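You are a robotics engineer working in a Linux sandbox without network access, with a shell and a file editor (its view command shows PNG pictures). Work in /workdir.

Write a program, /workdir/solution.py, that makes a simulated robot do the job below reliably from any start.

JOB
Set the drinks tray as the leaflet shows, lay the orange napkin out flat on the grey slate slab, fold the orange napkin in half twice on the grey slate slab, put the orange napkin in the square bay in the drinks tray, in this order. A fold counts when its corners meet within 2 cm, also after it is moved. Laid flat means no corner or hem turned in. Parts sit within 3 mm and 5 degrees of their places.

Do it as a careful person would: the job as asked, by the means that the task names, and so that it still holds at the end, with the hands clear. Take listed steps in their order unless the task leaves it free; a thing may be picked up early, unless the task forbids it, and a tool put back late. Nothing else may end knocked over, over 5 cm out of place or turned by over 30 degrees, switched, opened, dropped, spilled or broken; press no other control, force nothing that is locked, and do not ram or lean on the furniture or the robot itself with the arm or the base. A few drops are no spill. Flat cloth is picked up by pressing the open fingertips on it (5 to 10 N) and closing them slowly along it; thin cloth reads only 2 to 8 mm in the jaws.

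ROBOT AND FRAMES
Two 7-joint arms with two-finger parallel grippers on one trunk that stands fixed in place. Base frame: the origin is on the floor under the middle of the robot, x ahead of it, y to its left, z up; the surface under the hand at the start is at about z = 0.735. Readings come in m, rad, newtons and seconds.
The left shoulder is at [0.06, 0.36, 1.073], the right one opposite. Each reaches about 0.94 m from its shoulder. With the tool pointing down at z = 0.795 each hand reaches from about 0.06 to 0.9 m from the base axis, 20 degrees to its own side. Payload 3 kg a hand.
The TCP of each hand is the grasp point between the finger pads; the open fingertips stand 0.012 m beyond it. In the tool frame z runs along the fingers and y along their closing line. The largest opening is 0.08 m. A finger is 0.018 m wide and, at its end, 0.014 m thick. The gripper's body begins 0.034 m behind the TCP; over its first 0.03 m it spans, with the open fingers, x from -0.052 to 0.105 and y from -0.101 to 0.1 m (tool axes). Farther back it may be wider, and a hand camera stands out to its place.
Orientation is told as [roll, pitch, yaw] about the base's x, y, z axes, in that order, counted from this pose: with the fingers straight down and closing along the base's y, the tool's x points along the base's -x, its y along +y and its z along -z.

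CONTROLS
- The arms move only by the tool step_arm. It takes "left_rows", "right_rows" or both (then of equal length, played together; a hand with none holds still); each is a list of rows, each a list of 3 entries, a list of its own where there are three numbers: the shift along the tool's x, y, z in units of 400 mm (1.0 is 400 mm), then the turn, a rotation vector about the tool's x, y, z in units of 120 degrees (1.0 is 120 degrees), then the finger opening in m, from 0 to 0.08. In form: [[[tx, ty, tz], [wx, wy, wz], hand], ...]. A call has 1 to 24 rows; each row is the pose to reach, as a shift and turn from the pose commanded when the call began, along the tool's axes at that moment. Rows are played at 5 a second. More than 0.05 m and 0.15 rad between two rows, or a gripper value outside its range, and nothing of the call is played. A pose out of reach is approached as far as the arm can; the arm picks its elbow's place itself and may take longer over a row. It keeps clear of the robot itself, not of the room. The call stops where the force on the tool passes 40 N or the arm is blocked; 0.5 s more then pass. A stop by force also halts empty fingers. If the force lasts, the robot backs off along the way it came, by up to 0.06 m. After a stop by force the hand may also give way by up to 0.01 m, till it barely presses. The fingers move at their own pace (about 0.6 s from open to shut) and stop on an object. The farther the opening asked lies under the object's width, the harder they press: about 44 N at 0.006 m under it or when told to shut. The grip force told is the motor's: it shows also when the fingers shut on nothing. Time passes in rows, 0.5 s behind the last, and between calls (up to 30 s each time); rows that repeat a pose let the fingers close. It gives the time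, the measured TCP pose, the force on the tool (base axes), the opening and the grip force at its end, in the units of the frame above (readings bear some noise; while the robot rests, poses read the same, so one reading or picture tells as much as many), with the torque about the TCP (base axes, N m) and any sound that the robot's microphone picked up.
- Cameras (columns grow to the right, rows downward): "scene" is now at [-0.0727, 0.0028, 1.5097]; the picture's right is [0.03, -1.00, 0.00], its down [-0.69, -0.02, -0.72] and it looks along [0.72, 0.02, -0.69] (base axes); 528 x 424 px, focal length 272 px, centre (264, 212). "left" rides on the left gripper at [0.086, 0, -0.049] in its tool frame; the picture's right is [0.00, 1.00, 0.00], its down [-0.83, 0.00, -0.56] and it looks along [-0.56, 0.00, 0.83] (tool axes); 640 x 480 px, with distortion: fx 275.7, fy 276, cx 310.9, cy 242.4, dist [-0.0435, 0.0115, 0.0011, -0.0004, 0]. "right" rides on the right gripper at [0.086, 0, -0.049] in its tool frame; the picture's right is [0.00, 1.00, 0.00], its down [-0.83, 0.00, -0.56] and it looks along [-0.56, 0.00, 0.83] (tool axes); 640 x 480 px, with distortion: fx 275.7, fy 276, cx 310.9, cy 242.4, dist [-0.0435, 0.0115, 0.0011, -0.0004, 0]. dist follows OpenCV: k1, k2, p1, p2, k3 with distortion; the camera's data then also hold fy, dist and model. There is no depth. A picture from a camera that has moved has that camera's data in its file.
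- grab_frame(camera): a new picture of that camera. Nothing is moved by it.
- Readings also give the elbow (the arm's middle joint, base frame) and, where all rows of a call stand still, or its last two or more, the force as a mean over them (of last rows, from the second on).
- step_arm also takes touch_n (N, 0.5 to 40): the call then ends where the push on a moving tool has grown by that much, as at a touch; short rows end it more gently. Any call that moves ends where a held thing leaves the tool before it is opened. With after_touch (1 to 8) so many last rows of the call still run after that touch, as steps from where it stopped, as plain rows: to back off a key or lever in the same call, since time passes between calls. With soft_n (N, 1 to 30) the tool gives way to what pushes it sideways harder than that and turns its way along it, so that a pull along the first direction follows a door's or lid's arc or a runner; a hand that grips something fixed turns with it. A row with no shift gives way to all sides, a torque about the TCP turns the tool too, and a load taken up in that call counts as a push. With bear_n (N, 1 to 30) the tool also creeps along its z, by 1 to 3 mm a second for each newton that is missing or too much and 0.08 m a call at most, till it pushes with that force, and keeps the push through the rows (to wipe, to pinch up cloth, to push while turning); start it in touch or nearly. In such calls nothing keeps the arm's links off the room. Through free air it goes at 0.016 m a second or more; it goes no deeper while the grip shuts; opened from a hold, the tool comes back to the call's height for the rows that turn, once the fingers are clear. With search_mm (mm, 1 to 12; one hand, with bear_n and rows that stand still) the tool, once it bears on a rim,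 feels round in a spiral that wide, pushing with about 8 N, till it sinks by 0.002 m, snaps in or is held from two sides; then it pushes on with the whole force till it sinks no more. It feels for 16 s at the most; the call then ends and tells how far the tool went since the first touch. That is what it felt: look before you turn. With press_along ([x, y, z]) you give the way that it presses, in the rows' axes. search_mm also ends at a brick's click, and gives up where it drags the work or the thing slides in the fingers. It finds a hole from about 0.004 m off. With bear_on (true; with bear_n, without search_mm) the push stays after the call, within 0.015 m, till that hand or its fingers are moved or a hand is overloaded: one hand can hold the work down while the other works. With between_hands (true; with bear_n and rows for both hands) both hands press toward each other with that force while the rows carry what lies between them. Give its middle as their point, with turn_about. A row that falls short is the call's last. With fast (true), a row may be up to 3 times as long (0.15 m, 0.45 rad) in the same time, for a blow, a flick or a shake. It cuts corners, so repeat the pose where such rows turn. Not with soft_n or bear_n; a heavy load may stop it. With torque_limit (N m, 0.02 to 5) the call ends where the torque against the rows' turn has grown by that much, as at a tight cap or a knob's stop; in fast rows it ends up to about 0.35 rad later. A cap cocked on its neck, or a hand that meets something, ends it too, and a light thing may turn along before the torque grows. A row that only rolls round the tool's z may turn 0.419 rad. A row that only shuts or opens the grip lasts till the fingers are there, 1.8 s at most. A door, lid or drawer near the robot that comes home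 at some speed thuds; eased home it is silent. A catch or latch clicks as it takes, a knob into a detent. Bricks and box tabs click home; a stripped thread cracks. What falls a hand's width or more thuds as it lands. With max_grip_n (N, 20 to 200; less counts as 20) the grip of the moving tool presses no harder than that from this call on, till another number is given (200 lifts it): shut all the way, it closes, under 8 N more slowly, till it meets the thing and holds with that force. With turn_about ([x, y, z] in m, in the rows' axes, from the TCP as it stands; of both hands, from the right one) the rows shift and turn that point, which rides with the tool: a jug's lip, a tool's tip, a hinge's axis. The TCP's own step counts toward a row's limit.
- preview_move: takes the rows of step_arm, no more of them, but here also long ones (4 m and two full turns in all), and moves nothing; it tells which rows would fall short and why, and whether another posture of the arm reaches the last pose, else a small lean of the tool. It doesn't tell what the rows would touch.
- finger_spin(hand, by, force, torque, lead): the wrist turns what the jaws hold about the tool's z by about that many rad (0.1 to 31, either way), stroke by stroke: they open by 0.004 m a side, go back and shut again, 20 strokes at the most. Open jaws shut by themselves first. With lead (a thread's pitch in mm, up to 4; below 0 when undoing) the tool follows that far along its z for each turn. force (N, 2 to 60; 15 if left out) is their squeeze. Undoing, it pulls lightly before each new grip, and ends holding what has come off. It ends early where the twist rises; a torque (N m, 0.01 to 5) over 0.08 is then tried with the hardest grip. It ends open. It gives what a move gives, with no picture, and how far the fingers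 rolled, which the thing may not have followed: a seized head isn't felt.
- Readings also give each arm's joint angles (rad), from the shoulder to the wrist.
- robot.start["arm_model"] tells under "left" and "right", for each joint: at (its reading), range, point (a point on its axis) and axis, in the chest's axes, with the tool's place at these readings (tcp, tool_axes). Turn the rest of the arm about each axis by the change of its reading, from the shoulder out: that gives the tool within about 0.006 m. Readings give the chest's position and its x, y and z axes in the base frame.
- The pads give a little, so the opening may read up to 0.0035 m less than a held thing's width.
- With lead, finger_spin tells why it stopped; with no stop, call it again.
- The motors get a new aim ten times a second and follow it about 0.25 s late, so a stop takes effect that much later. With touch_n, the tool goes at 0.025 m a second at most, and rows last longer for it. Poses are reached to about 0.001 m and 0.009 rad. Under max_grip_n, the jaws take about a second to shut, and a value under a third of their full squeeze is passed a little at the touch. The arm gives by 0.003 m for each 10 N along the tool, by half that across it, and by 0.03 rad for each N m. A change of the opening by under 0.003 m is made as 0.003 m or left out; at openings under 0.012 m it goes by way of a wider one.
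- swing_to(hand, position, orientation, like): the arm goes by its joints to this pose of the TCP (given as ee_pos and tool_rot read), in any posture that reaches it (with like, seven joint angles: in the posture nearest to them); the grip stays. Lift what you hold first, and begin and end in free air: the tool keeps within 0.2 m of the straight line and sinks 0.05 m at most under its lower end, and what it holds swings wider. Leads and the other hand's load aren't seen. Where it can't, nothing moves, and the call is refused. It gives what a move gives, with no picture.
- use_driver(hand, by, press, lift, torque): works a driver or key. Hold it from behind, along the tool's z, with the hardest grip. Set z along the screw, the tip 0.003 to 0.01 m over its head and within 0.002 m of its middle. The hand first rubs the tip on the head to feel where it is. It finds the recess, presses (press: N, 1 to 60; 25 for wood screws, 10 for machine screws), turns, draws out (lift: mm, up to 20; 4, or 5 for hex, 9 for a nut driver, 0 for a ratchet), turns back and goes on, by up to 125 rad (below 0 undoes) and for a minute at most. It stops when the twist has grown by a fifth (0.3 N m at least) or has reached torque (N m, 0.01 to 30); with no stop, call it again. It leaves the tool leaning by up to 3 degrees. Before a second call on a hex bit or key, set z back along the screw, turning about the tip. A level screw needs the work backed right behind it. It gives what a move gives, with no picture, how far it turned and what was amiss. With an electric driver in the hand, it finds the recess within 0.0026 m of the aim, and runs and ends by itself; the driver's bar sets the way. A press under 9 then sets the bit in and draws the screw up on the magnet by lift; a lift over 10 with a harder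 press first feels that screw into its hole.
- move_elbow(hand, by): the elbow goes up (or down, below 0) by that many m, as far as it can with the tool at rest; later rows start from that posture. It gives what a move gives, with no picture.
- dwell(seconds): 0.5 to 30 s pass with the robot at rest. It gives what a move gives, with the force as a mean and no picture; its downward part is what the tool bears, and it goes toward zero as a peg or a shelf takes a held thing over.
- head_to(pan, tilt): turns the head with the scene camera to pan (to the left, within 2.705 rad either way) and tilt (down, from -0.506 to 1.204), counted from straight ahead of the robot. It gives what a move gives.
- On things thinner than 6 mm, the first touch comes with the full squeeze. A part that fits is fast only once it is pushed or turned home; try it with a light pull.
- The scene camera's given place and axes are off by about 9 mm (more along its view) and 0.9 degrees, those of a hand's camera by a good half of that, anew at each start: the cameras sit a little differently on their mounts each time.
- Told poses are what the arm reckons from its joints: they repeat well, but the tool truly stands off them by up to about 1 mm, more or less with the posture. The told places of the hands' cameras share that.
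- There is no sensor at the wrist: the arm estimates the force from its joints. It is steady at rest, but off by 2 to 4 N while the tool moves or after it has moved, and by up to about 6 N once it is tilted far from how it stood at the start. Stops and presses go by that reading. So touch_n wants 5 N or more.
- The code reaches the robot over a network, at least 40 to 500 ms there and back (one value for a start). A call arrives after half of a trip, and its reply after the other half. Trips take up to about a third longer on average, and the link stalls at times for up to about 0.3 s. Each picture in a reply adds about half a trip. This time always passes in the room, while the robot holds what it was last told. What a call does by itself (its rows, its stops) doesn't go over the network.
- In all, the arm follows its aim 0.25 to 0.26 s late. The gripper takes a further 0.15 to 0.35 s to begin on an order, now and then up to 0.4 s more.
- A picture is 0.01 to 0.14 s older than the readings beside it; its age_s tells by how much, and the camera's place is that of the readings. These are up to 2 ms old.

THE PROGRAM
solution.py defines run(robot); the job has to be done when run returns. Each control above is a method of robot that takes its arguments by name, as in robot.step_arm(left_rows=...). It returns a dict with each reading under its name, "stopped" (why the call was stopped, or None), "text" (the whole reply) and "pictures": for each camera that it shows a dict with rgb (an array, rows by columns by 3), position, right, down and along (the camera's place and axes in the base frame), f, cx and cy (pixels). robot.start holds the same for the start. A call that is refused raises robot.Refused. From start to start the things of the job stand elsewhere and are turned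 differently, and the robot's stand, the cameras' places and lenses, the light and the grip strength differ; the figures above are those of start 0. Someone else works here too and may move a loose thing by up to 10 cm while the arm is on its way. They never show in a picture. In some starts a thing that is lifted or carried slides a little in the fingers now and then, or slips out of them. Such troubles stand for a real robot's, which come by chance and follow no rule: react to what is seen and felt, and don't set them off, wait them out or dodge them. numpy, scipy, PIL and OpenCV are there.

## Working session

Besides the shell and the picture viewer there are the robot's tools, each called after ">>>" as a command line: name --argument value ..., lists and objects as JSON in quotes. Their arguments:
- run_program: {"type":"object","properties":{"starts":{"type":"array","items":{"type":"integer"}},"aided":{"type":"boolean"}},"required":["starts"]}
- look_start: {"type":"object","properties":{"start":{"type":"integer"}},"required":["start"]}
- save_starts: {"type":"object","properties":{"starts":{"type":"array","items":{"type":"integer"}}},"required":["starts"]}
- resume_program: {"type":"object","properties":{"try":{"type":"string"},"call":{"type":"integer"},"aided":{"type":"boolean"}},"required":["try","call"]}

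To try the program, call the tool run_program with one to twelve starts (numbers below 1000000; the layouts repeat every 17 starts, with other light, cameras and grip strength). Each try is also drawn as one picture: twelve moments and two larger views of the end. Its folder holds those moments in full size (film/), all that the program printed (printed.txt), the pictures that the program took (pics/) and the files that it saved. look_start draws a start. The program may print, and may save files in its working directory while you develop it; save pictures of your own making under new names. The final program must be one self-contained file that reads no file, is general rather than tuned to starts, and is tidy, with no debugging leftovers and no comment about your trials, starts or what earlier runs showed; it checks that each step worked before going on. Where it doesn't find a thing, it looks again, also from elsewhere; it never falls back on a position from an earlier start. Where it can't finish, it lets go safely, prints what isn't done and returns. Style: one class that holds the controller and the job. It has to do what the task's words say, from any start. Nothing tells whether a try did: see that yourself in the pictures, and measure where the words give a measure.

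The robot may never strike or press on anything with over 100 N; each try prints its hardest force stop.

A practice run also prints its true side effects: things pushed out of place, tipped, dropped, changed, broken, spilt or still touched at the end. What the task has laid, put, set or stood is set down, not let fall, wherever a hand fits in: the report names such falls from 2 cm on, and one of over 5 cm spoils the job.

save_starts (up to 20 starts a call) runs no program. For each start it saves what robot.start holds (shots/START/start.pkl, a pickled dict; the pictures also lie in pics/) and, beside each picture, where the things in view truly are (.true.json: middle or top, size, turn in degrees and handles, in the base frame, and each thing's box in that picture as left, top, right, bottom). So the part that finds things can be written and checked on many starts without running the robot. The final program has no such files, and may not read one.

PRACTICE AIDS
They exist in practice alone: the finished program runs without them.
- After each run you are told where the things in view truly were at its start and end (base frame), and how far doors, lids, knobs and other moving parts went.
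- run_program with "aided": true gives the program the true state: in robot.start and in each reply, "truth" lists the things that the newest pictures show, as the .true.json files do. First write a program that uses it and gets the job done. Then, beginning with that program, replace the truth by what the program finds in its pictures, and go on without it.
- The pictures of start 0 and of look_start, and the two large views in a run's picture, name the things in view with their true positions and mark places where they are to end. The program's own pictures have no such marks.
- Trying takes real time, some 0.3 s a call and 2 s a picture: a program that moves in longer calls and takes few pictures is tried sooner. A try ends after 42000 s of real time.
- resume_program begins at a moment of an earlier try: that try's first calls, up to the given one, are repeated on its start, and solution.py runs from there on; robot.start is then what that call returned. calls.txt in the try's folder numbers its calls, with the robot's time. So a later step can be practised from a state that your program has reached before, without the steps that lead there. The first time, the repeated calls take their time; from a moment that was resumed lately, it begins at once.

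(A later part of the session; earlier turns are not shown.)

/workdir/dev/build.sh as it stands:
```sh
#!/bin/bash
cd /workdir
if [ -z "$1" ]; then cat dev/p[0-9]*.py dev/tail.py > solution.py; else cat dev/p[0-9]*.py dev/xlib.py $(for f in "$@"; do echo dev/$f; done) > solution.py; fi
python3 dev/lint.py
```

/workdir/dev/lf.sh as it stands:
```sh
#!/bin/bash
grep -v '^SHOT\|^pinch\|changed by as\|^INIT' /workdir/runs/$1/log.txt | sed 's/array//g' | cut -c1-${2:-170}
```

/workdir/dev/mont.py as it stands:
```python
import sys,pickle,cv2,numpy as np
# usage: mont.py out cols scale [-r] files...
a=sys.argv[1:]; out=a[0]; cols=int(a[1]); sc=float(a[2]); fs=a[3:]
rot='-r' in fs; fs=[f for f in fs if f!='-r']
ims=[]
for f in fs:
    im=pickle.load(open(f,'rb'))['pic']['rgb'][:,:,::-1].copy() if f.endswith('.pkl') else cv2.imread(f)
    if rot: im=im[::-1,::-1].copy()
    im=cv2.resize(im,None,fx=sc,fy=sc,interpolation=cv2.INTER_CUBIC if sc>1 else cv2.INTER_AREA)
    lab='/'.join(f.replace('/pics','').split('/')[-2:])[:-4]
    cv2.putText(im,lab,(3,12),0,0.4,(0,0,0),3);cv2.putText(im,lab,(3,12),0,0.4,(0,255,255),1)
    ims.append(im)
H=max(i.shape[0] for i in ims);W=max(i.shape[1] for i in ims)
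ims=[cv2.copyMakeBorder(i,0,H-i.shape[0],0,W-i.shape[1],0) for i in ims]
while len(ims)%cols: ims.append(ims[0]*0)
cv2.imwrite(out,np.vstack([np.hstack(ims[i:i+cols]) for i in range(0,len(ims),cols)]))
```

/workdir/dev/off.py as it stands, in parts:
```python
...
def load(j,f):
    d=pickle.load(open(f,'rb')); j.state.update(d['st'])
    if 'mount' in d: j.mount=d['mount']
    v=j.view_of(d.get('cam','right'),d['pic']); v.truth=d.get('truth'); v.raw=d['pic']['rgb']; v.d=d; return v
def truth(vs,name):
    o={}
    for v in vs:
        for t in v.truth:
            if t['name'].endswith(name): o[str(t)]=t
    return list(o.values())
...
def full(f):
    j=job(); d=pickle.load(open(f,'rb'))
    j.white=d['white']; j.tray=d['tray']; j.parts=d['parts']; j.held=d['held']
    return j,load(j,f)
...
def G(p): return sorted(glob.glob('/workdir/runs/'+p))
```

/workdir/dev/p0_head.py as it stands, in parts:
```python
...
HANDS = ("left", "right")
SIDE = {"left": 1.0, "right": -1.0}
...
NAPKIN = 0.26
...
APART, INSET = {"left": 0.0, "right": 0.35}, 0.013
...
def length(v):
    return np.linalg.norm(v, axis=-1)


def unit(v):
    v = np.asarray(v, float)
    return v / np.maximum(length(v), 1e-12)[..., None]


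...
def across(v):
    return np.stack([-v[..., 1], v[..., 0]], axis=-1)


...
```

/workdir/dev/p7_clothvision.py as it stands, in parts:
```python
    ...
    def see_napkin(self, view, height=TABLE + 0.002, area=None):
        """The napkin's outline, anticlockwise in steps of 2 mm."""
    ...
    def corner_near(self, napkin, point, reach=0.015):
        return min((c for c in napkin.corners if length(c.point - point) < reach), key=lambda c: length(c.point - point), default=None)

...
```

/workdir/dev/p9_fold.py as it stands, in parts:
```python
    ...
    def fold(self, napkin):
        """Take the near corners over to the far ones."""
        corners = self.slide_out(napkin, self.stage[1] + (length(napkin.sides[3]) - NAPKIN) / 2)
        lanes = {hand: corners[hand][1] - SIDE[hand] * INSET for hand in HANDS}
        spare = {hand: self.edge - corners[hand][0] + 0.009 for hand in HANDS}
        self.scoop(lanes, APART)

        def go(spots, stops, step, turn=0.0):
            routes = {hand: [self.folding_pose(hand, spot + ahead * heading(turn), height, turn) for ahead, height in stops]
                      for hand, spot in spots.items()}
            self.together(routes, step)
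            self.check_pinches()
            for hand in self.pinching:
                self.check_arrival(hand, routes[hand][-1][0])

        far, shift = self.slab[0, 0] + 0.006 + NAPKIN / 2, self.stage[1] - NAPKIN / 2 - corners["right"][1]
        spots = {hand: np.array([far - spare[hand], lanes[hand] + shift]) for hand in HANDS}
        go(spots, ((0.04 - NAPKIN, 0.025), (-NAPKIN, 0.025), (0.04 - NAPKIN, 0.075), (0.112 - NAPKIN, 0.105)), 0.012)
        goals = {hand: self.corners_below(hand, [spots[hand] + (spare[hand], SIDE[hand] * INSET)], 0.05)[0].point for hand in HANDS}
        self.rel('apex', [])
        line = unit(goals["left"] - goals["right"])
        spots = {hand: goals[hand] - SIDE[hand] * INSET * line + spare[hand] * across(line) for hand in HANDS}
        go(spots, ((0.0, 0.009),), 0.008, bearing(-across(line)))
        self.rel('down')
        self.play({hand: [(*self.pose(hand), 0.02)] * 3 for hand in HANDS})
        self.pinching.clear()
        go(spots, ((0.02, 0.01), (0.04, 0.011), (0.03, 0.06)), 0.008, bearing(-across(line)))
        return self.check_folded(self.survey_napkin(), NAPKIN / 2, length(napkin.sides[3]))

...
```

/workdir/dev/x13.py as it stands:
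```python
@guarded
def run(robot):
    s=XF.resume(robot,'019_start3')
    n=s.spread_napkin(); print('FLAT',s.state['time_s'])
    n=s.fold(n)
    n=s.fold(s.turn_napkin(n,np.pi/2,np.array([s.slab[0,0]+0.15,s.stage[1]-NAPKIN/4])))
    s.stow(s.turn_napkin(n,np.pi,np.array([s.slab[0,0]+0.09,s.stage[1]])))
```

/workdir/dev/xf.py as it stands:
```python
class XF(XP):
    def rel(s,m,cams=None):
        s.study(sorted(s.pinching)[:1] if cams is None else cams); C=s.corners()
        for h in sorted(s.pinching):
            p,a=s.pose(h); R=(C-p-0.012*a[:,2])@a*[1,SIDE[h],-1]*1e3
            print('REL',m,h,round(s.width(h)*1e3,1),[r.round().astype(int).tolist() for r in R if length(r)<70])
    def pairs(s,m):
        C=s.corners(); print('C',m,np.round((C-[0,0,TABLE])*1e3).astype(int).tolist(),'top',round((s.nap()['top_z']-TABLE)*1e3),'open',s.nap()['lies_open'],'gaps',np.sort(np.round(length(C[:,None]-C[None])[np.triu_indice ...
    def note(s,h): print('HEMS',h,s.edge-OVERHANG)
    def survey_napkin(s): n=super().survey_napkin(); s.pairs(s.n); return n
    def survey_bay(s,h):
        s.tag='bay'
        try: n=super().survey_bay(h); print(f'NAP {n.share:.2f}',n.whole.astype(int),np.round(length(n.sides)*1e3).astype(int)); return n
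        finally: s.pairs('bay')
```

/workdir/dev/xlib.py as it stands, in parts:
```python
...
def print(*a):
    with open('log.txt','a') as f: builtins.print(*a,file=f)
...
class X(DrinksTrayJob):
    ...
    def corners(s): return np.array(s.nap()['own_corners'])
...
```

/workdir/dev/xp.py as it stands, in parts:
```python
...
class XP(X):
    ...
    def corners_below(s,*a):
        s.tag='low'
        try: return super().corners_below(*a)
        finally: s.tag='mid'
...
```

>>> resume_program --try "026_start3" --call 264 --aided true

```text
start 3: the program ran to its end; ended at 641 s after 21 calls; force stops 0; side effects: orange napkin is still touched; picture: runs/033_start3/film.png
truly, at the start (base frame, m): walnut drinks tray middle [0.796, -0.043, 0.746], turned -87.0 degrees; walnut wine decanter middle [0.932, -0.327, 0.799], turned 167.0 degrees; amber glass stopper middle [0.736, -0.292, 0.754], turned -81.0 degrees; green liqueur glass middle [0.637, 0.107, 0.762], turned -52.0 degrees; green liqueur glass middle [0.574, -0.005, 0.762], turned -92.0 degrees; green liqueur glass middle [0.61, -0.161, 0.762], turned 88.0 degrees; green liqueur glass middle [0.629, -0.069, 0.762], turned -168.0 degrees; green liqueur glass middle [0.54, -0.11, 0.762], turned 18.0 degrees; green liqueur glass middle [0.652, -0.307, 0.762], turned -118.0 degrees; yellow olive pot middle [0.819, -0.303, 0.759], turned 5.0 degrees; yellow pot lid middle [0.563, -0.26, 0.75], turned -92.0 degrees; orange napkin middle [0.712, 0.366, 0.751], its own corners [[0.708, 0.426, 0.736], [0.778, 0.365, 0.736], [0.714, 0.301, 0.736], [0.622, 0.434, 0.736]], 33% lying open; grey slate slab top [0.72, 0.313, 0.735], turned 0.0 degrees; square bay in the drinks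 tray top [0.791, 0.052, 0.743], turned -87.0 degrees; brass acorn cap middle [0.785, 0.515, 0.747], turned -90.0 degrees; green roof middle [0.645, 0.597, 0.759], turned -90.0 degrees
truly, at the end (base frame, m): walnut drinks tray middle [0.797, -0.043, 0.746], turned -86.0 degrees; walnut wine decanter middle [0.844, -0.076, 0.807], turned 160.0 degrees; amber glass stopper middle [0.845, -0.076, 0.875], turned -51.0 degrees; green liqueur glass middle [0.742, -0.21, 0.77], turned -29.0 degrees; green liqueur glass middle [0.738, -0.154, 0.77], turned -160.0 degrees; yellow olive pot middle [0.749, -0.082, 0.767], turned -3.0 degrees; orange napkin middle [0.531, 0.329, 0.761], its own corners [[0.509, 0.455, 0.853], [0.505, 0.2, 0.833], [0.618, 0.2, 0.739], [0.626, 0.459, 0.736]], 52% lying open; grey slate slab top [0.72, 0.313, 0.735], turned 0.0 degrees; square bay in the drinks tray top [0.791, 0.052, 0.743], turned -86.0 degrees; green roof middle [0.645, 0.597, 0.759], turned -90.0 degrees; brass acorn cap middle [0.785, 0.515, 0.747], turned -90.0 degrees; small round cheese middle [0.58, 0.742, 0.756], turned 120.0 degrees; brass acorn cap middle [0.785, 0.565, 0.747], turned -90.0 degrees; brass acorn cap middle [0.84, 0.515, 0.747], turned -90.0 degrees; brass acorn cap middle [0.84, 0.565, 0.747], turned -90.0 degrees; small round cheese middle [0.58, 0.812, 0.756], turned 50.0 degrees
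```

```bash
cd /workdir && R=runs/033_start3; dev/lf.sh 033_start3 200; python3 dev/mont.py v/a.png 4 0.55 $(ls $R/*.pkl | tail -n 12)
```

```text
NAP 1.01 [1 1 1 1] [255 258 262 258]
C 1 [[573, 449, 10], [576, 194, 1], [832, 202, 4], [832, 462, 1]] top 10 open 0.95 gaps [255 256 259 260 358 371]
FLAT 590.5
NAP 0.95 [1 1 1 1] [237 254 247 263]
C 2 [[500, 455, 7], [505, 196, -13], [750, 198, 4], [761, 454, 1]] top 9 open 0.94 gaps [246 256 260 261 359 364]
HEMS [0.4948 0.4986] 0.495
REL shut left 1.9 [[6, 1, 13]]
REL shut right 1.9 [[12, 0, -1]]
CRASH on.py", line 1791, in run
    try: f(robot)
         ~^^^^^^^
  File "solution.py", line 1812, in run
    n=s.fold(n)
  File "solution.py", line 1611, in fold
    goals = {hand: self.corners_below(hand, [spots[hand] + (spare[hand], SIDE[hand] * INSET)], 0.05)[0].point for hand in HANDS}
                   ~~~~~~~~~~~~~~~~~~^^^^^^^^^^^^^^^^^^^^^^^^^^^^^^^^^^^^^^^^^^^^^^^^^^^^^^^^^^^^^^^
  File "solution.py", line 1766, in corners_below
    try: return super().corners_below(*a)
                ~~~~~~~~~~~~~~~~~~~~~^^^^
  File "solution.py", line 1390, in corners_below
    raise Mishap("the napkin no longer lies where it was seen")
<run_path>.Mishap: the napkin no longer lies where it was seen
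```

View /workdir/v/a.png

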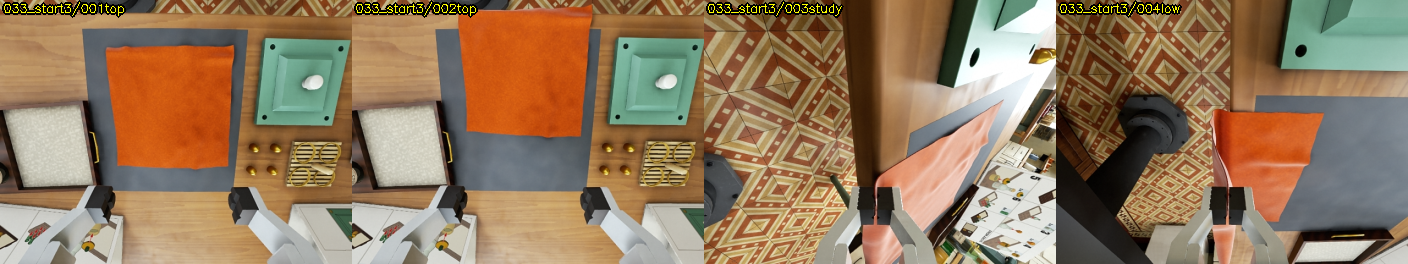

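```bash
cd /workdir && python3 - <<'E'
s=open('dev/p9_fold.py').read()
s=s.replace("""np.array([far - spare[hand], lanes[hand] + shift]) for hand in HANDS}
        go(spots, ((0.04 - NAPKIN, 0.025), (-NAPKIN, 0.025), (0.04 - NAPKIN, 0.075), (0.112 - NAPKIN, 0.105)), 0.012)
        goals = {hand: self.corners_below(hand, [spots[hand] + (spare[hand], SIDE[hand] * INSET)], 0.05)[0].point for hand in HANDS}""",
"""np.array([far - NAPKIN + spare[hand], lanes[hand] + shift]) for hand in HANDS}
        go(spots, ((0.05, 0.025), (-0.003, 0.025), (0.037, 0.075), (0.11, 0.105)), 0.012)
        goals = {hand: self.corners_below(hand, [np.array([far, corners[hand][1] + shift])], 0.05)[0].point for hand in HANDS}""")
open('dev/p9_fold.py','w').write(s)
E
dev/build.sh xp.py xf.py x13.py
```

```text
UNUSED {'rays'}
```

>>> resume_program --try "026_start3" --call 264 --aided true

```text
start 3: the program ran to its end; ended at 870 s after 109 calls; force stops 0; side effects: none; picture: runs/034_start3/film.png
truly, at the start (base frame, m): walnut drinks tray middle [0.796, -0.043, 0.746], turned -87.0 degrees; walnut wine decanter middle [0.932, -0.327, 0.799], turned 167.0 degrees; amber glass stopper middle [0.736, -0.292, 0.754], turned -81.0 degrees; green liqueur glass middle [0.637, 0.107, 0.762], turned -52.0 degrees; green liqueur glass middle [0.574, -0.005, 0.762], turned -92.0 degrees; green liqueur glass middle [0.61, -0.161, 0.762], turned 88.0 degrees; green liqueur glass middle [0.629, -0.069, 0.762], turned -168.0 degrees; green liqueur glass middle [0.54, -0.11, 0.762], turned 18.0 degrees; green liqueur glass middle [0.652, -0.307, 0.762], turned -118.0 degrees; yellow olive pot middle [0.819, -0.303, 0.759], turned 5.0 degrees; yellow pot lid middle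 [0.563, -0.26, 0.75], turned -92.0 degrees; orange napkin middle [0.712, 0.366, 0.751], its own corners [[0.708, 0.426, 0.736], [0.778, 0.365, 0.736], [0.714, 0.301, 0.736], [0.622, 0.434, 0.736]], 33% lying open; grey slate slab top [0.72, 0.313, 0.735], turned 0.0 degrees; square bay in the drinks tray top [0.791, 0.052, 0.743], turned -87.0 degrees; brass acorn cap middle [0.785, 0.515, 0.747], turned -90.0 degrees; green roof middle [0.645, 0.597, 0.759], turned -90.0 degrees
truly, at the end (base frame, m): walnut drinks tray middle [0.797, -0.043, 0.746], turned -86.0 degrees; walnut wine decanter middle [0.844, -0.076, 0.807], turned 160.0 degrees; amber glass stopper middle [0.845, -0.076, 0.875], turned -51.0 degrees; green liqueur glass middle [0.742, -0.21, 0.77], turned -29.0 degrees; green liqueur glass middle [0.87, -0.202, 0.77], turned -69.0 degrees; green liqueur glass middle [0.804, -0.149, 0.77], turned 60.0 degrees; green liqueur glass middle [0.738, -0.154, 0.77], turned -160.0 degrees; green liqueur glass middle [0.806, -0.206, 0.77], turned 3.0 degrees; green liqueur glass middle [0.868, -0.146, 0.77], turned -98.0 degrees; yellow olive pot middle [0.749, -0.082, 0.767], turned -3.0 degrees; yellow pot lid middle [0.749, -0.083, 0.799], turned -145.0 degrees; orange napkin middle [0.794, 0.043, 0.747], its own corners [[0.729, -0.004, 0.747], [0.723, -0.017, 0.755], [0.726, -0.019, 0.744], [0.731, -0.011, 0.75]], 27% lying open; grey slate slab top [0.72, 0.313, 0.735], turned 0.0 degrees; square bay in the drinks tray top [0.791, 0.052, 0.743], turned -86.0 degrees; leaflet middle [1.045, -0.012, 0.868], turned -95.0 degrees; wooden stopper ring middle [0.736, -0.293, 0.743], turned -81.0 degrees
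```

```bash
cd /workdir && R=runs/034_start3; dev/lf.sh 034_start3 200 | tail -n +7; python3 dev/mont.py v/a.png 4 0.55 $(ls $R/*.pkl | tail -n 12)
```

```text
REL shut left 2.1 [[5, 1, 13]]
REL shut right 1.9 [[11, 0, -1]]
REL apex left 1.8 [[5, 1, 13]]
REL apex right 1.9 [[11, 0, 0]]
REL down left 1.9 [[6, 0, 12], [15, 24, -9]]
REL down right 1.9 [[12, 0, 0], [17, 23, -2]]
NAP 0.53 [1 1 1 1] [127 255 134 267]
C 7 [[666, 458, 2], [662, 207, 17], [670, 204, 1], [676, 464, 1]] top 17 open 0.5 gaps [ 12  18 251 254 258 260]
NAP 0.52 [1 1 1 1] [262 125 260 131]
C 8 [[569, 392, 2], [821, 352, 18], [825, 360, 1], [565, 404, 1]] top 18 open 0.49 gaps [ 13  19 256 258 262 264]
NAP 0.53 [1 1 1 1] [267 127 257 133]
C 9 [[565, 323, 2], [818, 319, 17], [821, 327, 1], [560, 334, 1]] top 17 open 0.48 gaps [ 12  18 253 256 259 261]
NAP 0.50 [1 1 1 1] [248 127 246 129]
C 10 [[501, 320, 0], [759, 315, 18], [762, 323, 1], [497, 332, -1]] top 18 open 0.49 gaps [ 13  19 259 261 263 265]
HEMS [0.495  0.5023] 0.495
REL shut left 2.4 [[-2, 0, 12], [11, 0, 15]]
REL shut right 2.9 []
REL apex left 2.2 [[-1, 1, 12], [12, 1, 15]]
REL apex right 2.2 []
REL down left 2.4 [[-2, 1, 12], [17, 20, -1], [16, 22, -8], [10, 0, 15]]
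REL down right 2.2 []
NAP 0.28 [1 1 1 1] [135 131 131 139]
C 15 [[671, 320, 6], [673, 334, 10], [673, 335, 1], [672, 328, 9]] top 27 open 0.26 gaps [ 6  9  9 11 15 16]
NAP 0.27 [1 1 1 1] [130 139 130 131]
C 16 [[567, 279, 6], [562, 266, 10], [561, 266, 1], [565, 272, 9]] top 19 open 0.25 gaps [ 7  8  9 11 14 15]
NAP 0.24 [1 1 1 1] [114 137 112 132]
C 17 [[502, 275, 6], [498, 263, 10], [497, 262, 1], [501, 268, 8]] top 20 open 0.26 gaps [ 6  7  9 10 13 15]
HEMS [0.4966 0.4943] 0.495
REL shut left 5.0 [[-30, -3, 10], [-41, -5, 17], [-41, -11, 12], [-37, 0, 15]]
REL stow left 3.2 [[-30, 3, 10], [-42, 3, 14], [-41, -6, 12], [-37, 6, 14]]
REL stow left 3.2 [[-29, 3, 10], [-42, 2, 13], [-41, -7, 12], [-37, 6, 13]]
REL stow left 3.2 [[-30, -2, 10], [-40, -6, 17], [-39, -15, 10], [-37, 0, 14]]
NAP 0.28 [1 1 1 0] [130 137 140 127]
C bay [[729, -4, 12], [723, -17, 20], [726, -19, 9], [731, -11, 15]] top 26 open 0.27 gaps [ 8 11 11 12 16 16]
```

View /workdir/v/a.png

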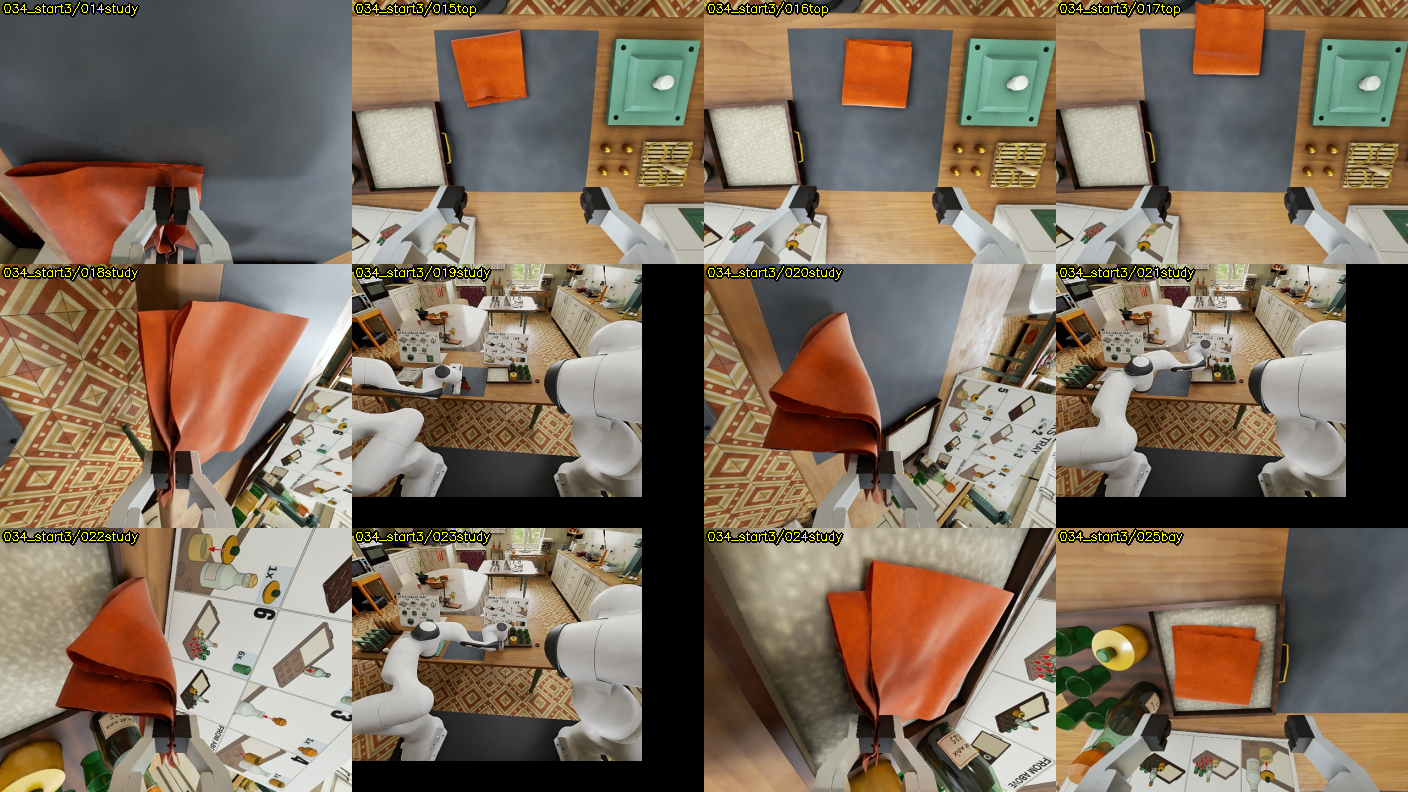

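```bash
cd /workdir
cat > /tmp/t.py <<'E'
exec(open('/workdir/dev/off.py').read())
def meet(o,c):
    a=np.roll(o,-c.index,axis=0); P=[a[9:30],a[-29:-8]]
    N=np.array([across(unit(p[11:].mean(0)-p[:10].mean(0))) for p in P]); return np.linalg.solve(N,[n@p.mean(0) for n,p in zip(N,P)])
ims=[]
for f in G('/workdir/runs/0[23][0-9]_start3/*low.pkl'):
    j,v=full(f)
    if v.gap>0.01: continue
    j.__dict__.update({k:x for k,x in pickle.load(open(os.path.dirname(f)+'/state.pk','rb')).items() if k in('slab','stage')})
    C=np.array(truth([v],'napkin')[0]['own_corners']); n=j.see_napkin(v); q=np.array([0.678,v.tool[0][1]+SIDE[v.camera]*0.012]); c=j.corner_near(n,q,0.07)
    if c is None: continue
    T=[t for t in C if length(t[:2]-q)<0.07]; T=min(T,key=lambda t:t[2]) if T else None
    print(f[14:],v.camera,'pt',np.round(c.point*1e3),'meet',np.round(meet(n.outline,c)*1e3),'' if T is None else (np.round((c.point-T[:2])*1e3),np.round((meet(n.outline,c)-T[:2])*1e3),round(T[2]*1e3-735)))
E
python3 /tmp/t.py | sed 's/array//g'; grep 'SHOT 1[345]\|SHOT [67] ' runs/034_start3/log.txt | cut -c1-140; R=runs/034_start3; python3 dev/mont.py v/a.png 3 0.7 $R/00{5,6,7}*.pkl $R/01{2,3,4}*.pkl
```

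```text
SHOT 6 study 645.9 open 0.5 top 0.757 [[653, 454, 22], [647, 209, 5], [670, 204, 1], [677, 463, 1]] sides [ 33. 246.  24. 259.]
SHOT 7 top 665.9 open 0.5 top 0.752 [[666, 458, 2], [662, 207, 17], [670, 204, 1], [676, 464, 1]] sides [ 12. 251.  18. 260.]
SHOT 13 low 757.7 open 0.3 top 0.855 [[546, 314, 117], [670, 321, 18], [673, 332, 1], [546, 327, 120]] sides [ 13. 159.  20. 174.]
SHOT 14 study 763.1 open 0.25 top 0.767 [[655, 315, 22], [672, 336, 9], [674, 335, 2], [653, 327, 25]] sides [13. 30.  7. 32.]
SHOT 15 top 783.2 open 0.26 top 0.762 [[671, 320, 6], [673, 334, 10], [673, 335, 1], [672, 328, 9]] sides [ 9. 15.  9. 11.]
```

View /workdir/v/a.png

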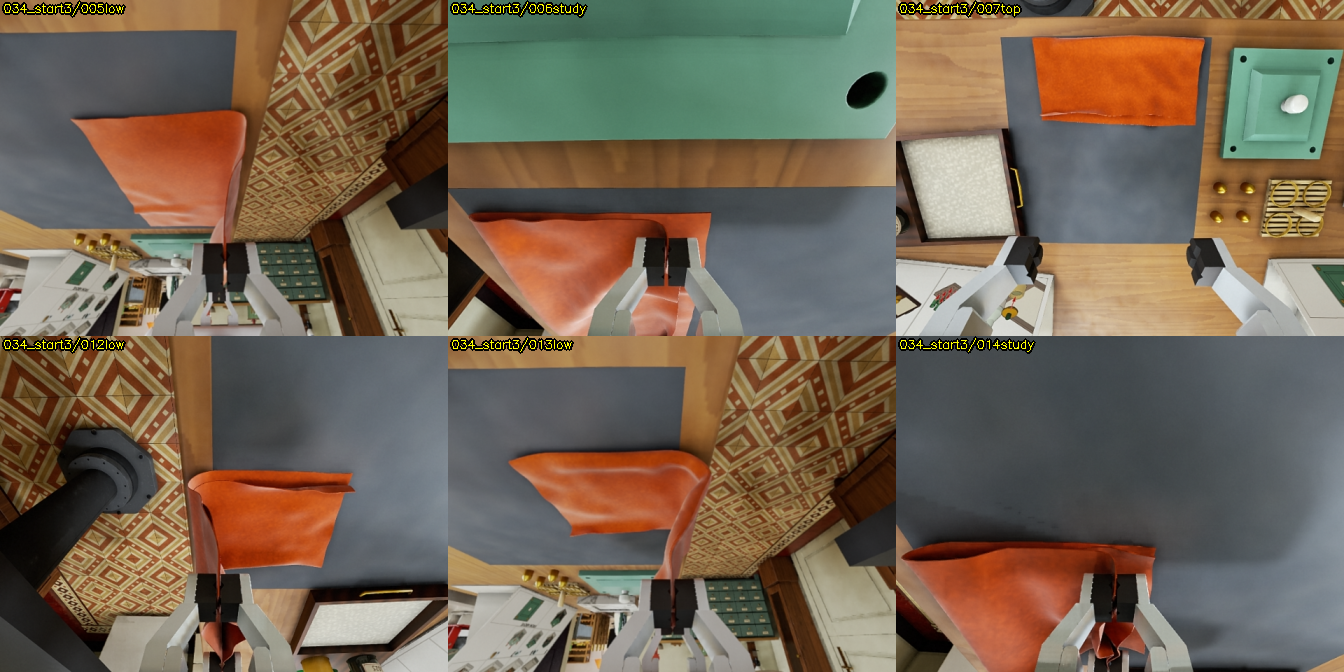

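```bash
cd /workdir && cat dev/off.py; sed -i "s#G('/workdir/runs/0\[23\]\[0-9\]_start3/\*low.pkl')#sorted(glob.glob('/workdir/runs/0[23][0-9]_start3/*low.pkl'))#" /tmp/t.py; python3 /tmp/t.py 2>&1 | sed 's/array//g'
```

```text
import glob,pickle,sys,os
src=''.join(open(f).read() for f in sorted(glob.glob('/workdir/dev/p[0-9]*.py')))
open('/tmp/sol_off.py','w').write(src)
exec(compile(src,'/tmp/sol_off.py','exec'),globals())
np.set_printoptions(precision=4,suppress=True,linewidth=200)
SURVEY=[0,1,19,3,5,6,24,9,10,28,12,13]
def job():
    return DrinksTrayJob(SimpleNamespace(start=pickle.load(open('/workdir/shots/0/start.pkl','rb'))))
def load(j,f):
    d=pickle.load(open(f,'rb')); j.state.update(d['st'])
    if 'mount' in d: j.mount=d['mount']
    v=j.view_of(d.get('cam','right'),d['pic']); v.truth=d.get('truth'); v.raw=d['pic']['rgb']; v.d=d; return v
def truth(vs,name):
    o={}
    for v in vs:
        for t in v.truth:
            if t['name'].endswith(name): o[str(t)]=t
    return list(o.values())
def save(ims,cols,out='/workdir/v/a.png',sc=1):
    ims=[np.clip(i,0,255).astype(np.uint8) for i in ims]
    ims=[np.dstack([i]*3) if i.ndim==2 else i for i in ims]
    H=max(i.shape[0] for i in ims);W=max(i.shape[1] for i in ims)
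    ims=[cv2.copyMakeBorder(i,0,H-i.shape[0]+1,0,W-i.shape[1]+1,0) for i in ims]
    while len(ims)%cols: ims.append(ims[0]*0)
    im=np.vstack([np.hstack(ims[i:i+cols]) for i in range(0,len(ims),cols)])[:,:,::-1]
    if sc!=1: im=cv2.resize(im,None,fx=sc,fy=sc,interpolation=cv2.INTER_AREA if sc<1 else cv2.INTER_CUBIC)
    cv2.imwrite(out,im)
def label(im,t):
    im=np.ascontiguousarray(np.clip(im,0,255).astype(np.uint8)); cv2.putText(im,t,(2,11),0,0.38,(0,0,0),3); cv2.putText(im,t,(2,11),0,0.38,(255,255,0),1); return im
NAMES={'decanter':'decanter','stopper':'glass stopper','pot':'olive pot','lid':'pot lid','glass':'liqueur glass','ring':'stopper ring'}
def trueparts(j,vs):
    return [j.part(k,[*t['centre'][:2],t['foot_top_z'][0]]) for k,n in NAMES.items() for t in truth(vs,n)]
def survey(s):
    cal=pickle.load(open('/workdir/dev/cal.pkl','rb'))
    j=job(); j.mount=cal[s][0]; j.tray=cal[s][1]['right']
    vs=[load(j,f) for f in sorted(glob.glob(f'/workdir/runs/006_start{s}/*.pkl'))]
    j.balance_colours(vs[:5]); j.balance_colours(vs[5:8])
    return j,vs
def full(f):
    j=job(); d=pickle.load(open(f,'rb'))
    j.white=d['white']; j.tray=d['tray']; j.parts=d['parts']; j.held=d['held']
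    return j,load(j,f)
def dots(im,P,c,sc=1):
    for q in P: cv2.circle(im,tuple(np.round(np.clip((q+0.5)*sc-0.5,-9999,9999)).astype(int).tolist()),1 if sc>1.5 else 0,c,-1)
def overlay(j,v,parts=None,sc=1):
    im=cv2.resize(v.raw,None,fx=sc,fy=sc,interpolation=cv2.INTER_CUBIC)
    for p in (j.parts+([j.carried(v.camera)] if j.held.get(v.camera) else []) if parts is None else parts):
        try: dots(im,j.outline(v,p)[1],(255,0,255),sc)
        except Exception as e: pass
    P=j.tray_edges(v,False)[0]; dots(im,j.project(v,at(j.on_tray(P),P[:,2])),(0,255,255),sc)
    return im
def G(p): return sorted(glob.glob('/workdir/runs/'+p))
022_start3/006low.pkl left pt [687. 446.] meet [686. 446.] (([-2.,  0.]), ([-3., -0.]), 1)
022_start3/007low.pkl right pt [671. 192.] meet [668. 192.] (([1., 2.]), ([-2.,  2.]), 4)
022_start3/008low.pkl left pt [687. 446.] meet [686. 445.] (([-2.,  0.]), ([-3., -1.]), 1)
022_start3/009low.pkl right pt [670. 192.] meet [669. 193.] (([0., 2.]), ([-1.,  3.]), 4)
023_start3/005low.pkl left pt [666. 457.] meet [665. 456.] (([-2., -1.]), ([-3., -2.]), 1)
023_start3/006low.pkl right pt [660. 201.] meet [659. 201.] (([-1.,  1.]), ([-2.,  1.]), 4)
023_start3/007low.pkl left pt [667. 458.] meet [667. 458.] (([-1., -0.]), ([-1.,  0.]), 1)
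023_start3/008low.pkl right pt [662. 202.] meet [660. 202.] (([1., 2.]), ([-1.,  2.]), 4)
023_start3/014low.pkl left pt [680. 295.] meet [628. 305.] 
023_start3/015low.pkl right pt [672. 179.] meet [673. 178.] (([-2., -1.]), ([-1., -2.]), 1)
023_start3/016low.pkl left pt [673. 288.] meet [647. 304.] 
023_start3/017low.pkl right pt [679. 177.] meet [680. 177.] (([-1., -2.]), ([-0., -2.]), 1)
026_start3/005low.pkl left pt [672. 457.] meet [672. 456.] (([-2.,  1.]), ([-2., -0.]), 1)
026_start3/006low.pkl right pt [668. 198.] meet [666. 199.] (([-0.,  0.]), ([-2.,  1.]), 4)
026_start3/012low.pkl left pt [676. 314.] meet [682. 314.] (([-7.,  6.]), ([-1.,  6.]), 1)
026_start3/013low.pkl right pt [684. 195.] meet [684. 189.] 
030_start3/004low.pkl left pt [679. 305.] meet [682. 306.] (([-4.,  5.]), ([-1.,  6.]), 1)
030_start3/005low.pkl right pt [684. 189.] meet [680. 182.] 
032_start3/007low.pkl left pt [681. 314.] meet [673. 320.] (([ 6., -6.]), ([-2., -0.]), 1)
032_start3/008low.pkl right pt [688. 210.] meet [681. 205.] 
033_start3/004low.pkl left pt [624. 458.] meet [624. 458.] (([-2., -1.]), ([-2., -1.]), 1)
034_start3/004low.pkl left pt [674. 461.] meet [674. 461.] (([-2., -2.]), ([-2., -2.]), 1)
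034_start3/005low.pkl right pt [670. 206.] meet [668. 205.] (([1., 2.]), ([-1.,  1.]), 4)
034_start3/012low.pkl left pt [671. 332.] meet [678. 331.] (([-2., -0.]), ([ 5., -1.]), 1)
034_start3/013low.pkl right pt [685. 213.] meet [679. 206.] 
```

```bash
cd /workdir && cat dev/p6_tray.py
```

```text
    # ----------------------------------------------------------- taking stock

    def tour(self, hand):
        """Pictures of the tray and the table round it from this hand's side."""
        self.make_room_for(hand)
        views = []
        for x, y, z, yaw, pitch in TOURS[hand] if self.mount[hand].any() else CLOSE_LOOKS[hand] + TOURS[hand]:
            self.travel(hand, (x, self.tray[1] + y, z + 0.08 * bool(self.held[hand])), attitude(yaw, pitch), None if self.held[hand] else 0.08)
            views.append(self.look(hand))
        return views

    def locate_tray(self, views):
        """Find the tray in one hand's pictures and, the first time, the mount of that hand's camera from it."""
        hand = views[0].camera
        mount, rough = self.mount[hand], self.spot_tray(views)
        calibrate = None if mount.any() else hand
        fits = []
        for angle in (rough[2], rough[2] + np.pi) if calibrate else (self.tray[2],):
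            self.tray, self.mount[hand] = np.append(self.on_tray(BAY_MIDDLE, rough) - BAY_MIDDLE[0] * heading(angle), angle), mount
            self.follow_tray()
            fits.append((np.median(self.fit_tray(views, (18, 10, 5), calibrate)), self.tray, self.mount[hand]))
        _, self.tray, self.mount[hand] = max(fits, key=lambda fit: fit[0])
        for view in views:
            self.mask_fingers(view)
        if np.median(self.fit_tray(views, (3, 2), calibrate)) < 0.5:
            raise Unfinished("the tray is not found")
        self.follow_tray()
        if calibrate:
            self.balance_colours(views)

    def survey(self):
        """Find the tray, the leaflet, the parts that sit in their places and the loose ones."""
        self.parts = [part for part in self.parts if part.seat is not None]
        views = []
        for hand in HANDS:
            tour = self.tour(hand)
            self.locate_tray(tour)
            views += tour[-len(TOURS[hand]):]
        self.find_leaflet(views)
        self.find_heap(views)
        seated = [goal for goal in self.goals() if self.sits_well(views, goal)]
        self.parts = [goal for goal in self.goals() if any(top.seat == goal.seat and top.foot[2] >= goal.foot[2] for top in seated)]
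        for kind in COUNTS:
            if self.missing(kind):
                self.parts += self.detect(views, kind, self.missing(kind))
        for kind in BLOBS:
            for point in self.blobs(views, kind, self.missing(kind) + 2) if self.missing(kind) else ():
                part = self.fit_tumbled(self.inspect(point), kind, point)
                least = 0.33 if np.any(length((self.heap - point)[:, :2]) < 0.02) else 0.15
                new = all(length(self.middle(part) - self.middle(other)) > 0.02 for other in self.of_kind(kind))
                if new and part.quality > 0.5 and part.quality * part.vote > least:
                    self.parts.append(part)
                if not self.missing(kind):
                    break

    def missing(self, kind):
        return COUNTS[kind] - len(self.of_kind(kind))

    def of_kind(self, kind):
        return [part for part in self.parts if part.kind == kind]

    def follow_tray(self):
        for part in self.parts:
            if part.seat is not None:
                part.foot[:2] = self.on_tray(part.seat)

    # ---------------------------------------------------------- choosing grips

    @staticmethod
    def grip_poses(part, pitches, yaws):
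        """The tool's poses for grips on the part with these angles to its axis."""
        pitches, yaws = (angles.ravel() for angles in np.meshgrid(pitches, yaws, indexing="ij"))
        slant = np.minimum(np.abs(pitches), 1.3)
        heights = GRIPS[part.kind][0] + 0.012 * np.cos(slant) + 0.009 * np.sin(slant)
        axes = rotation(swing(UP, part.axis)) @ Rotation.from_euler("yz", np.c_[pitches, yaws]).as_matrix() @ FINGERS_DOWN
        short = 0.004 * ramp(slant, 0.4, 0.7)
        return part.foot + (heights - short * np.cos(slant))[:, None] * part.axis - short[:, None] * axes[..., 2], axes

    def grip_costs(self, hand, part, spread):
        """For each pitch and yaw, how cramped and awkward a grip on the part is."""
        positions, axes = self.grip_poses(part, PITCHES, YAWS)
        opening = GRIPS[part.kind][1] + spread
        lean, twist = self.lean_and_twist(hand, positions, axes)
        twist = np.abs(twist - self.easy_yaw(hand, positions))
        spare = np.minimum(self.spare_reach(hand, positions, axes), self.spare_reach(hand, positions + 0.06 * UP, axes))
        tips = positions[:, 2] - np.abs(axes[:, 2]) @ [0.009, opening / 2 + 0.014, 0.012]
        possible = (spare > 0.003) & (spare < 0.5) & (twist < 2.7) & (length(lean) < 1.3)
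        possible &= (tips > self.surface_points(part)[:, 2].min() + 0.001) & (SIDE[hand] * positions[:, 1] > -0.24)
        costs = np.full(len(positions), np.inf)
        if possible.any():
            room = self.clearance(hand, positions[possible], axes[possible], opening, self.obstacles(part))
            grazing_view = ramp((axes @ GAZE)[:, 2], -0.8, -0.45)
            awkward = 0.8 * length(lean) ** 2 + 0.5 * grazing_view + 0.4 * ramp(spare, 0.02, 0.0) + 0.3 * ramp(twist, 2.3, 2.7) + 0.02 * twist
            costs[possible] = 8 * np.exp(-room / 0.005) + awkward[possible]
        return costs.reshape(len(PITCHES), len(YAWS))

    def plan_move(self, part, goal, known):
        """The cheapest hand, pitch and yaws to take the part and put it at the goal."""
        plans = []
        for hand in HANDS:
            for end in (part, goal):
                if (hand, id(end)) not in known:
                    known[hand, id(end)] = self.grip_costs(hand, end, 0.016 if end.seat is None else 0.008)
            wheeling = 0.2 * np.abs(np.sin(PITCHES))[:, None, None] * wrap(YAWS[:, None] - YAWS) ** 2 * (part.axis @ goal.axis > 0.99)
            total = known[hand, id(part)][:, :, None] + known[hand, id(goal)][:, None, :] + wheeling
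            pitch, take, put = np.unravel_index(total.argmin(), total.shape)
            plans.append(SimpleNamespace(cost=1.0 + total.min(), hand=hand, part=part, goal=goal, pitch=PITCHES[pitch], take=YAWS[take], put=YAWS[put]))
        return min(plans, key=lambda plan: plan.cost)

    def halfway_spots(self, part, margin):
        """Free places in front of the tray and in its bay where the part can be put down, the roomiest first."""
        places = self.grid((0.55, self.tray[1] - 0.2), (0.82, 0.14), 0.01).reshape(-1, 2)
        inside = self.in_tray(places)
        in_bay = np.all(np.abs(inside - BAY_MIDDLE) < BAY_HALF - margin, axis=1)
        others = np.concatenate([self.heap] + [self.surface_points(other) for other in self.parts if other is not part])[:, :2]
        room = length(places[:, None] - others).min(axis=1)
        score = np.where((room > margin) & (in_bay | (np.abs(inside[:, 1]) > TRAY_HALF[1] + margin)), np.minimum(room, margin + 0.03), -1.0)
        score -= 0.05 * length(places - [0.6, 0.0])
        spots = []
        while score.max() > 0 and len(spots) < 3:
            best = score.argmax()
            spots.append(at(places[best], TRAY_FLOOR if in_bay[best] else TABLE))
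            score[length(places - places[best]) < 0.08] = -1.0
        return spots

    def plan_step(self, candidates, goal):
        """The move to the goal or, where new grips on the way are easier, the first move of that way."""
        known = {}
        direct = min((self.plan_move(part, goal, known) for part in candidates), key=lambda plan: (plan.cost, -plan.part.axis[2]))
        part, ways = direct.part, [(direct.cost, direct)]
        if direct.cost > 3.5:
            radius, height = PROFILES[part.kind].max(axis=0)
            standing = [self.part(part.kind, spot) for spot in self.halfway_spots(part, 0.04)]
            lying = [self.part(part.kind, spot + radius * UP - axis * height / 2, axis)
                     for spot in (self.halfway_spots(part, max(0.04, height / 2 + 0.01)) if part.axis[2] < 0.8 else ())
                     for axis in at(heading(YAWS[::6]), 0.0)]
            everything, self.parts = self.parts, [other for other in self.parts if other is not part]
            onward = [(0.0, goal)]
            for stops in (standing, lying):
                may_roll = [stop.axis[2] < 0.5 and stop.foot[2] < TRAY_FLOOR + radius - 0.001 for stop in stops]
                onward += [(2 * risk + min(rest + self.plan_move(stop, then, known).cost for rest, then in onward), stop)
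                           for risk, stop in zip(may_roll, stops)]
            ways = [(rest + plan.cost, plan) for rest, stop in onward for plan in [self.plan_move(part, stop, known)]]
            self.parts = everything
        cost, plan = min(ways, key=lambda way: way[0])
        if cost > 60:
            raise Unfinished(f"the hands cannot get at the {goal.kind}")
        return plan

    # --------------------------------------------------------- setting the tray

    def carried(self, hand, pose=None):
        """The held part as it is in the room when the tool has this pose."""
        position, axes = pose or self.pose(hand)
        held = self.held[hand]
        return self.part(held.kind, position + axes @ held.foot, axes @ held.axis)

    def note_held(self, hand, part):
        position, axes = self.pose(hand)
        self.held[hand] = self.part(part.kind, (part.foot - position) @ axes, part.axis @ axes)

    def see_again(self, hand, part, span):
        """Correct a loose part's place from a new picture; False if it is not there."""
        upright = part.axis[2] > 0.95
        freedoms = SLIDING if upright else np.vstack([SLIDING, self.pivoting(part, self.middle(part), UP)])
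        hidden = PROFILES["ring"][-1, 1] if part.kind == "stopper" and upright else 0.0
        seen = self.fit_part([self.look(hand)], part, span, freedoms, hidden)
        if seen.quality > 0.45:
            part.foot, part.axis = seen.foot, seen.axis
        return seen.quality > 0.45

    def take(self, plan):
        """Grip the part; False if it is not there."""
        hand, part, width = plan.hand, plan.part, GRIPS[plan.part.kind][1]

        def grip():
            return [pose[0] for pose in self.grip_poses(part, plan.pitch, plan.take)]

        self.make_room_for(hand)
        above = self.surface_points(part)[:, 2].max() + 0.03
        if self.travel(hand, at(grip()[0], above), grip()[1], width + 0.016) or not self.see_again(hand, part, 0.007):
            return False
        self.move(hand, at(grip()[0], above), grip()[1])
        self.move(hand, *grip(), step=0.005, touch_n=7)
        if self.pose(hand)[0][2] > grip()[0][2] + 0.004 or not self.see_again(hand, part, 0.004):
            return False
        self.move(hand, *grip())
        self.fingers(hand, [width + 0.008, width + 0.002, width - 0.004, 0.0])
        if abs(self.width(hand) - width) > 0.007:
            self.fingers(hand, [width + 0.016])
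            return False
        self.parts = [other for other in self.parts if other is not part]
        self.see_again(hand, part, 0.003)
        self.note_held(hand, part)
        return True

    def holds(self, hand):
        return self.width(hand) > GRIPS[self.held[hand].kind][1] / 2

    def bring(self, hand, position, axes):
        """Travel with the held part; False if it is lost on the way or the hand does not get there."""
        for _ in range(3):
            if self.travel(hand, position, axes):
                self.fingers(hand, [0.0] * 2)
            if not self.holds(hand) or length(self.pose(hand)[0] - position) < 0.015:
                return self.holds(hand)
        return False

    def check_held(self, view, hidden=0.0):
        """Follow the held part if it has clearly slid or turned between the pads."""
        part, (position, axes) = self.carried(view.camera), view.tool
        freedoms = np.vstack([axes.T[::2] @ FLOATING, self.pivoting(part, position, axes[:, 1])])
        still = self.fit_part([view], part, 0.0005, axes.T[1:2] @ FLOATING, hidden)
        moved = max((self.fit_part([view], part, span, freedoms, hidden) for span in (0.003, 0.007, 0.012)), key=lambda fit: fit.quality)
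        if moved.quality > max(0.55, still.quality + 0.2):
            self.note_held(view.camera, moved)

    def pose_for(self, hand, goal, axes):
        """The tool's pose near these axes that brings the held part to the goal."""
        held = self.held[hand]
        axes = rotation(swing(axes @ held.axis, goal.axis)) @ axes
        return goal.foot - axes @ held.foot, axes

    def aim_at_seat(self, view, goal):
        """Correct the goal from a picture taken over it; False if the tray is not where it was."""
        self.paint_part(view, view.free, self.carried(view.camera), 0, 0.003)
        before = self.tray
        if self.fit_tray([view], (6, 3, 2))[0] < 0.4:
            self.tray = before
            return False
        self.follow_tray()
        goal.foot[:2] = self.on_tray(goal.seat)
        return True

    def put(self, plan):
        """Set the held part down at the plan's goal; False if it is lost or does not go in."""
        hand, goal = plan.hand, plan.goal
        depth = CLOSES[goal.kind][1] if goal.kind in CLOSES else TRAY_TOP - TRAY_FLOOR
        axes = self.grip_poses(goal, plan.pitch, plan.put)[1][0]
        for reach in (4, 6, 9):
            position, axes = self.pose_for(hand, goal, axes)
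            if not self.bring(hand, position + (depth + 0.02) * UP, axes):
                return False
            view = self.look(hand)
            self.check_held(view)
            if goal.seat is not None and not self.aim_at_seat(view, goal):
                self.locate_tray(self.tour(hand))
                goal.foot[:2] = self.on_tray(goal.seat)
                if not self.bring(hand, self.pose_for(hand, goal, axes)[0] + (depth + 0.02) * UP, axes):
                    return False
            position, axes = self.pose_for(hand, goal, axes)
            self.move(hand, position + (depth + 0.005) * UP, axes, step=0.01)
            self.move(hand, position + (depth + 0.003) * UP, axes)
            self.move(hand, position - 0.006 * UP, axes, step=0.003, touch_n=6)
            if self.holds(hand) and goal.seat is not None and self.pose(hand)[0][2] > position[2] + 0.0015:
                self.fingers(hand, [0.0] * 3, bear_n=8, search_mm=reach, press_along=(-UP @ axes).tolist())
                self.check_held(self.look(hand), depth)
            if not self.holds(hand):
                return False
            if self.middle(self.carried(hand))[2] < self.middle(goal)[2] + min(0.005, depth / 2):
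                self.let_go(hand, goal)
                return True
        return False

    def let_go(self, hand, part):
        self.fingers(hand, [GRIPS[part.kind][1] + 0.008] * 2)
        self.held[hand] = None
        self.parts.append(part)
        self.move(hand, self.pose(hand)[0] + 0.04 * UP, step=0.02)

    def sits_well(self, views, part):
        depth = CLOSES[part.kind][1] if part.kind in CLOSES else TRAY_TOP - TRAY_FLOOR
        views = [view for view in views if self.in_sight(view, self.project(view, self.middle(part)[None]), self.unhidden(view, part))[0]]
        if not views or self.colour_vote(views, part) < 0.25:
            return False
        fits = [self.fit_part([view], part, 0.003, SLIDING, depth + 0.001) for view in views]
        return np.median([fit.quality for fit in fits]) > 0.55 and length(np.median([fit.foot for fit in fits], axis=0) - part.foot) < 0.0036

    def confirm(self, plan):
        """See that a part just let go sits in its place, pressing a closure home if it stands proud."""
        hand, part = plan.hand, plan.goal
        if self.sits_well([self.look(hand)], part):
            return True
        if part.kind in CLOSES:
            axes = self.pose(hand)[1]
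            top = part.foot + PROFILES[part.kind][-1, 1] * UP - 0.012 * axes[:, 2]
            self.move(hand, top + 0.025 * UP, axes, 0.0)
            self.move(hand, top - 0.01 * UP, step=0.003, touch_n=15)
            self.move(hand, top + 0.03 * UP, step=0.02)
        views = self.inspect(self.middle(part), 2)
        self.fit_tray(views)
        self.follow_tray()
        if not self.sits_well(views, part):
            part.seat = None
        return part.seat is not None

    def goals(self):
        """The parts as the leaflet shows them, in its order."""
        goals = []
        for closure, (base, depth) in CLOSES.items():
            for kind, rise in ((base, 0.0), (closure, PROFILES[base][-1, 1] - depth)):
                goals.append(self.part(kind, at(self.on_tray(SEATS[base][0]), TRAY_FLOOR + rise), seat=SEATS[base][0]))
        far_first = sorted(SEATS["glass"], key=lambda seat: seat[0] / 2 - self.on_tray(seat)[0])
        return goals + [self.part("glass", at(self.on_tray(seat), TRAY_FLOOR), seat=seat) for seat in far_first]

    def open_goals(self):
        return [goal for goal in self.goals() if all(part.seat != goal.seat for part in self.of_kind(goal.kind))]

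    def seat_part(self, goal):
        """Bring a part to its seat; False if it is not found, is lost or does not sit well."""
        for _ in range(5):
            goal.foot[:2] = self.on_tray(goal.seat)
            candidates = [part for part in self.of_kind(goal.kind) if part.seat is None]
            for part in candidates:
                if length(part.foot - goal.foot) < 0.003 and part.axis[2] > 0.995:
                    part.foot, part.axis, part.seat = goal.foot, UP, goal.seat
                    return True
            plan = self.plan_step(candidates, goal) if candidates else None
            if not plan or not self.take(plan):
                return False
            if not self.put(plan):
                self.put_back(plan)
                return False
            if plan.goal is goal:
                return self.confirm(plan)
        return False

    def put_back(self, plan):
        """Return a part that would not go in to where it was taken from."""
        plan.goal, plan.put = plan.part, plan.take
        if self.holds(plan.hand) and not self.put(plan) and self.holds(plan.hand):
            raise Unfinished(f"the {plan.part.kind} cannot be set down")
        self.held[plan.hand] = None

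    def set_tray(self):
        """Fill the seats, taking stock anew after anything unforeseen and at the end."""
        self.tray = self.spot_tray([self.view_of("scene", self.robot.start["pictures"]["scene"])])
        self.survey()
        for _ in range(10):
            for goal in self.open_goals():
                if not self.seat_part(goal):
                    break
            self.survey()
            if not self.open_goals():
                return
        raise Unfinished("the tray lacks its " + ", ".join(goal.kind for goal in self.open_goals()))
```

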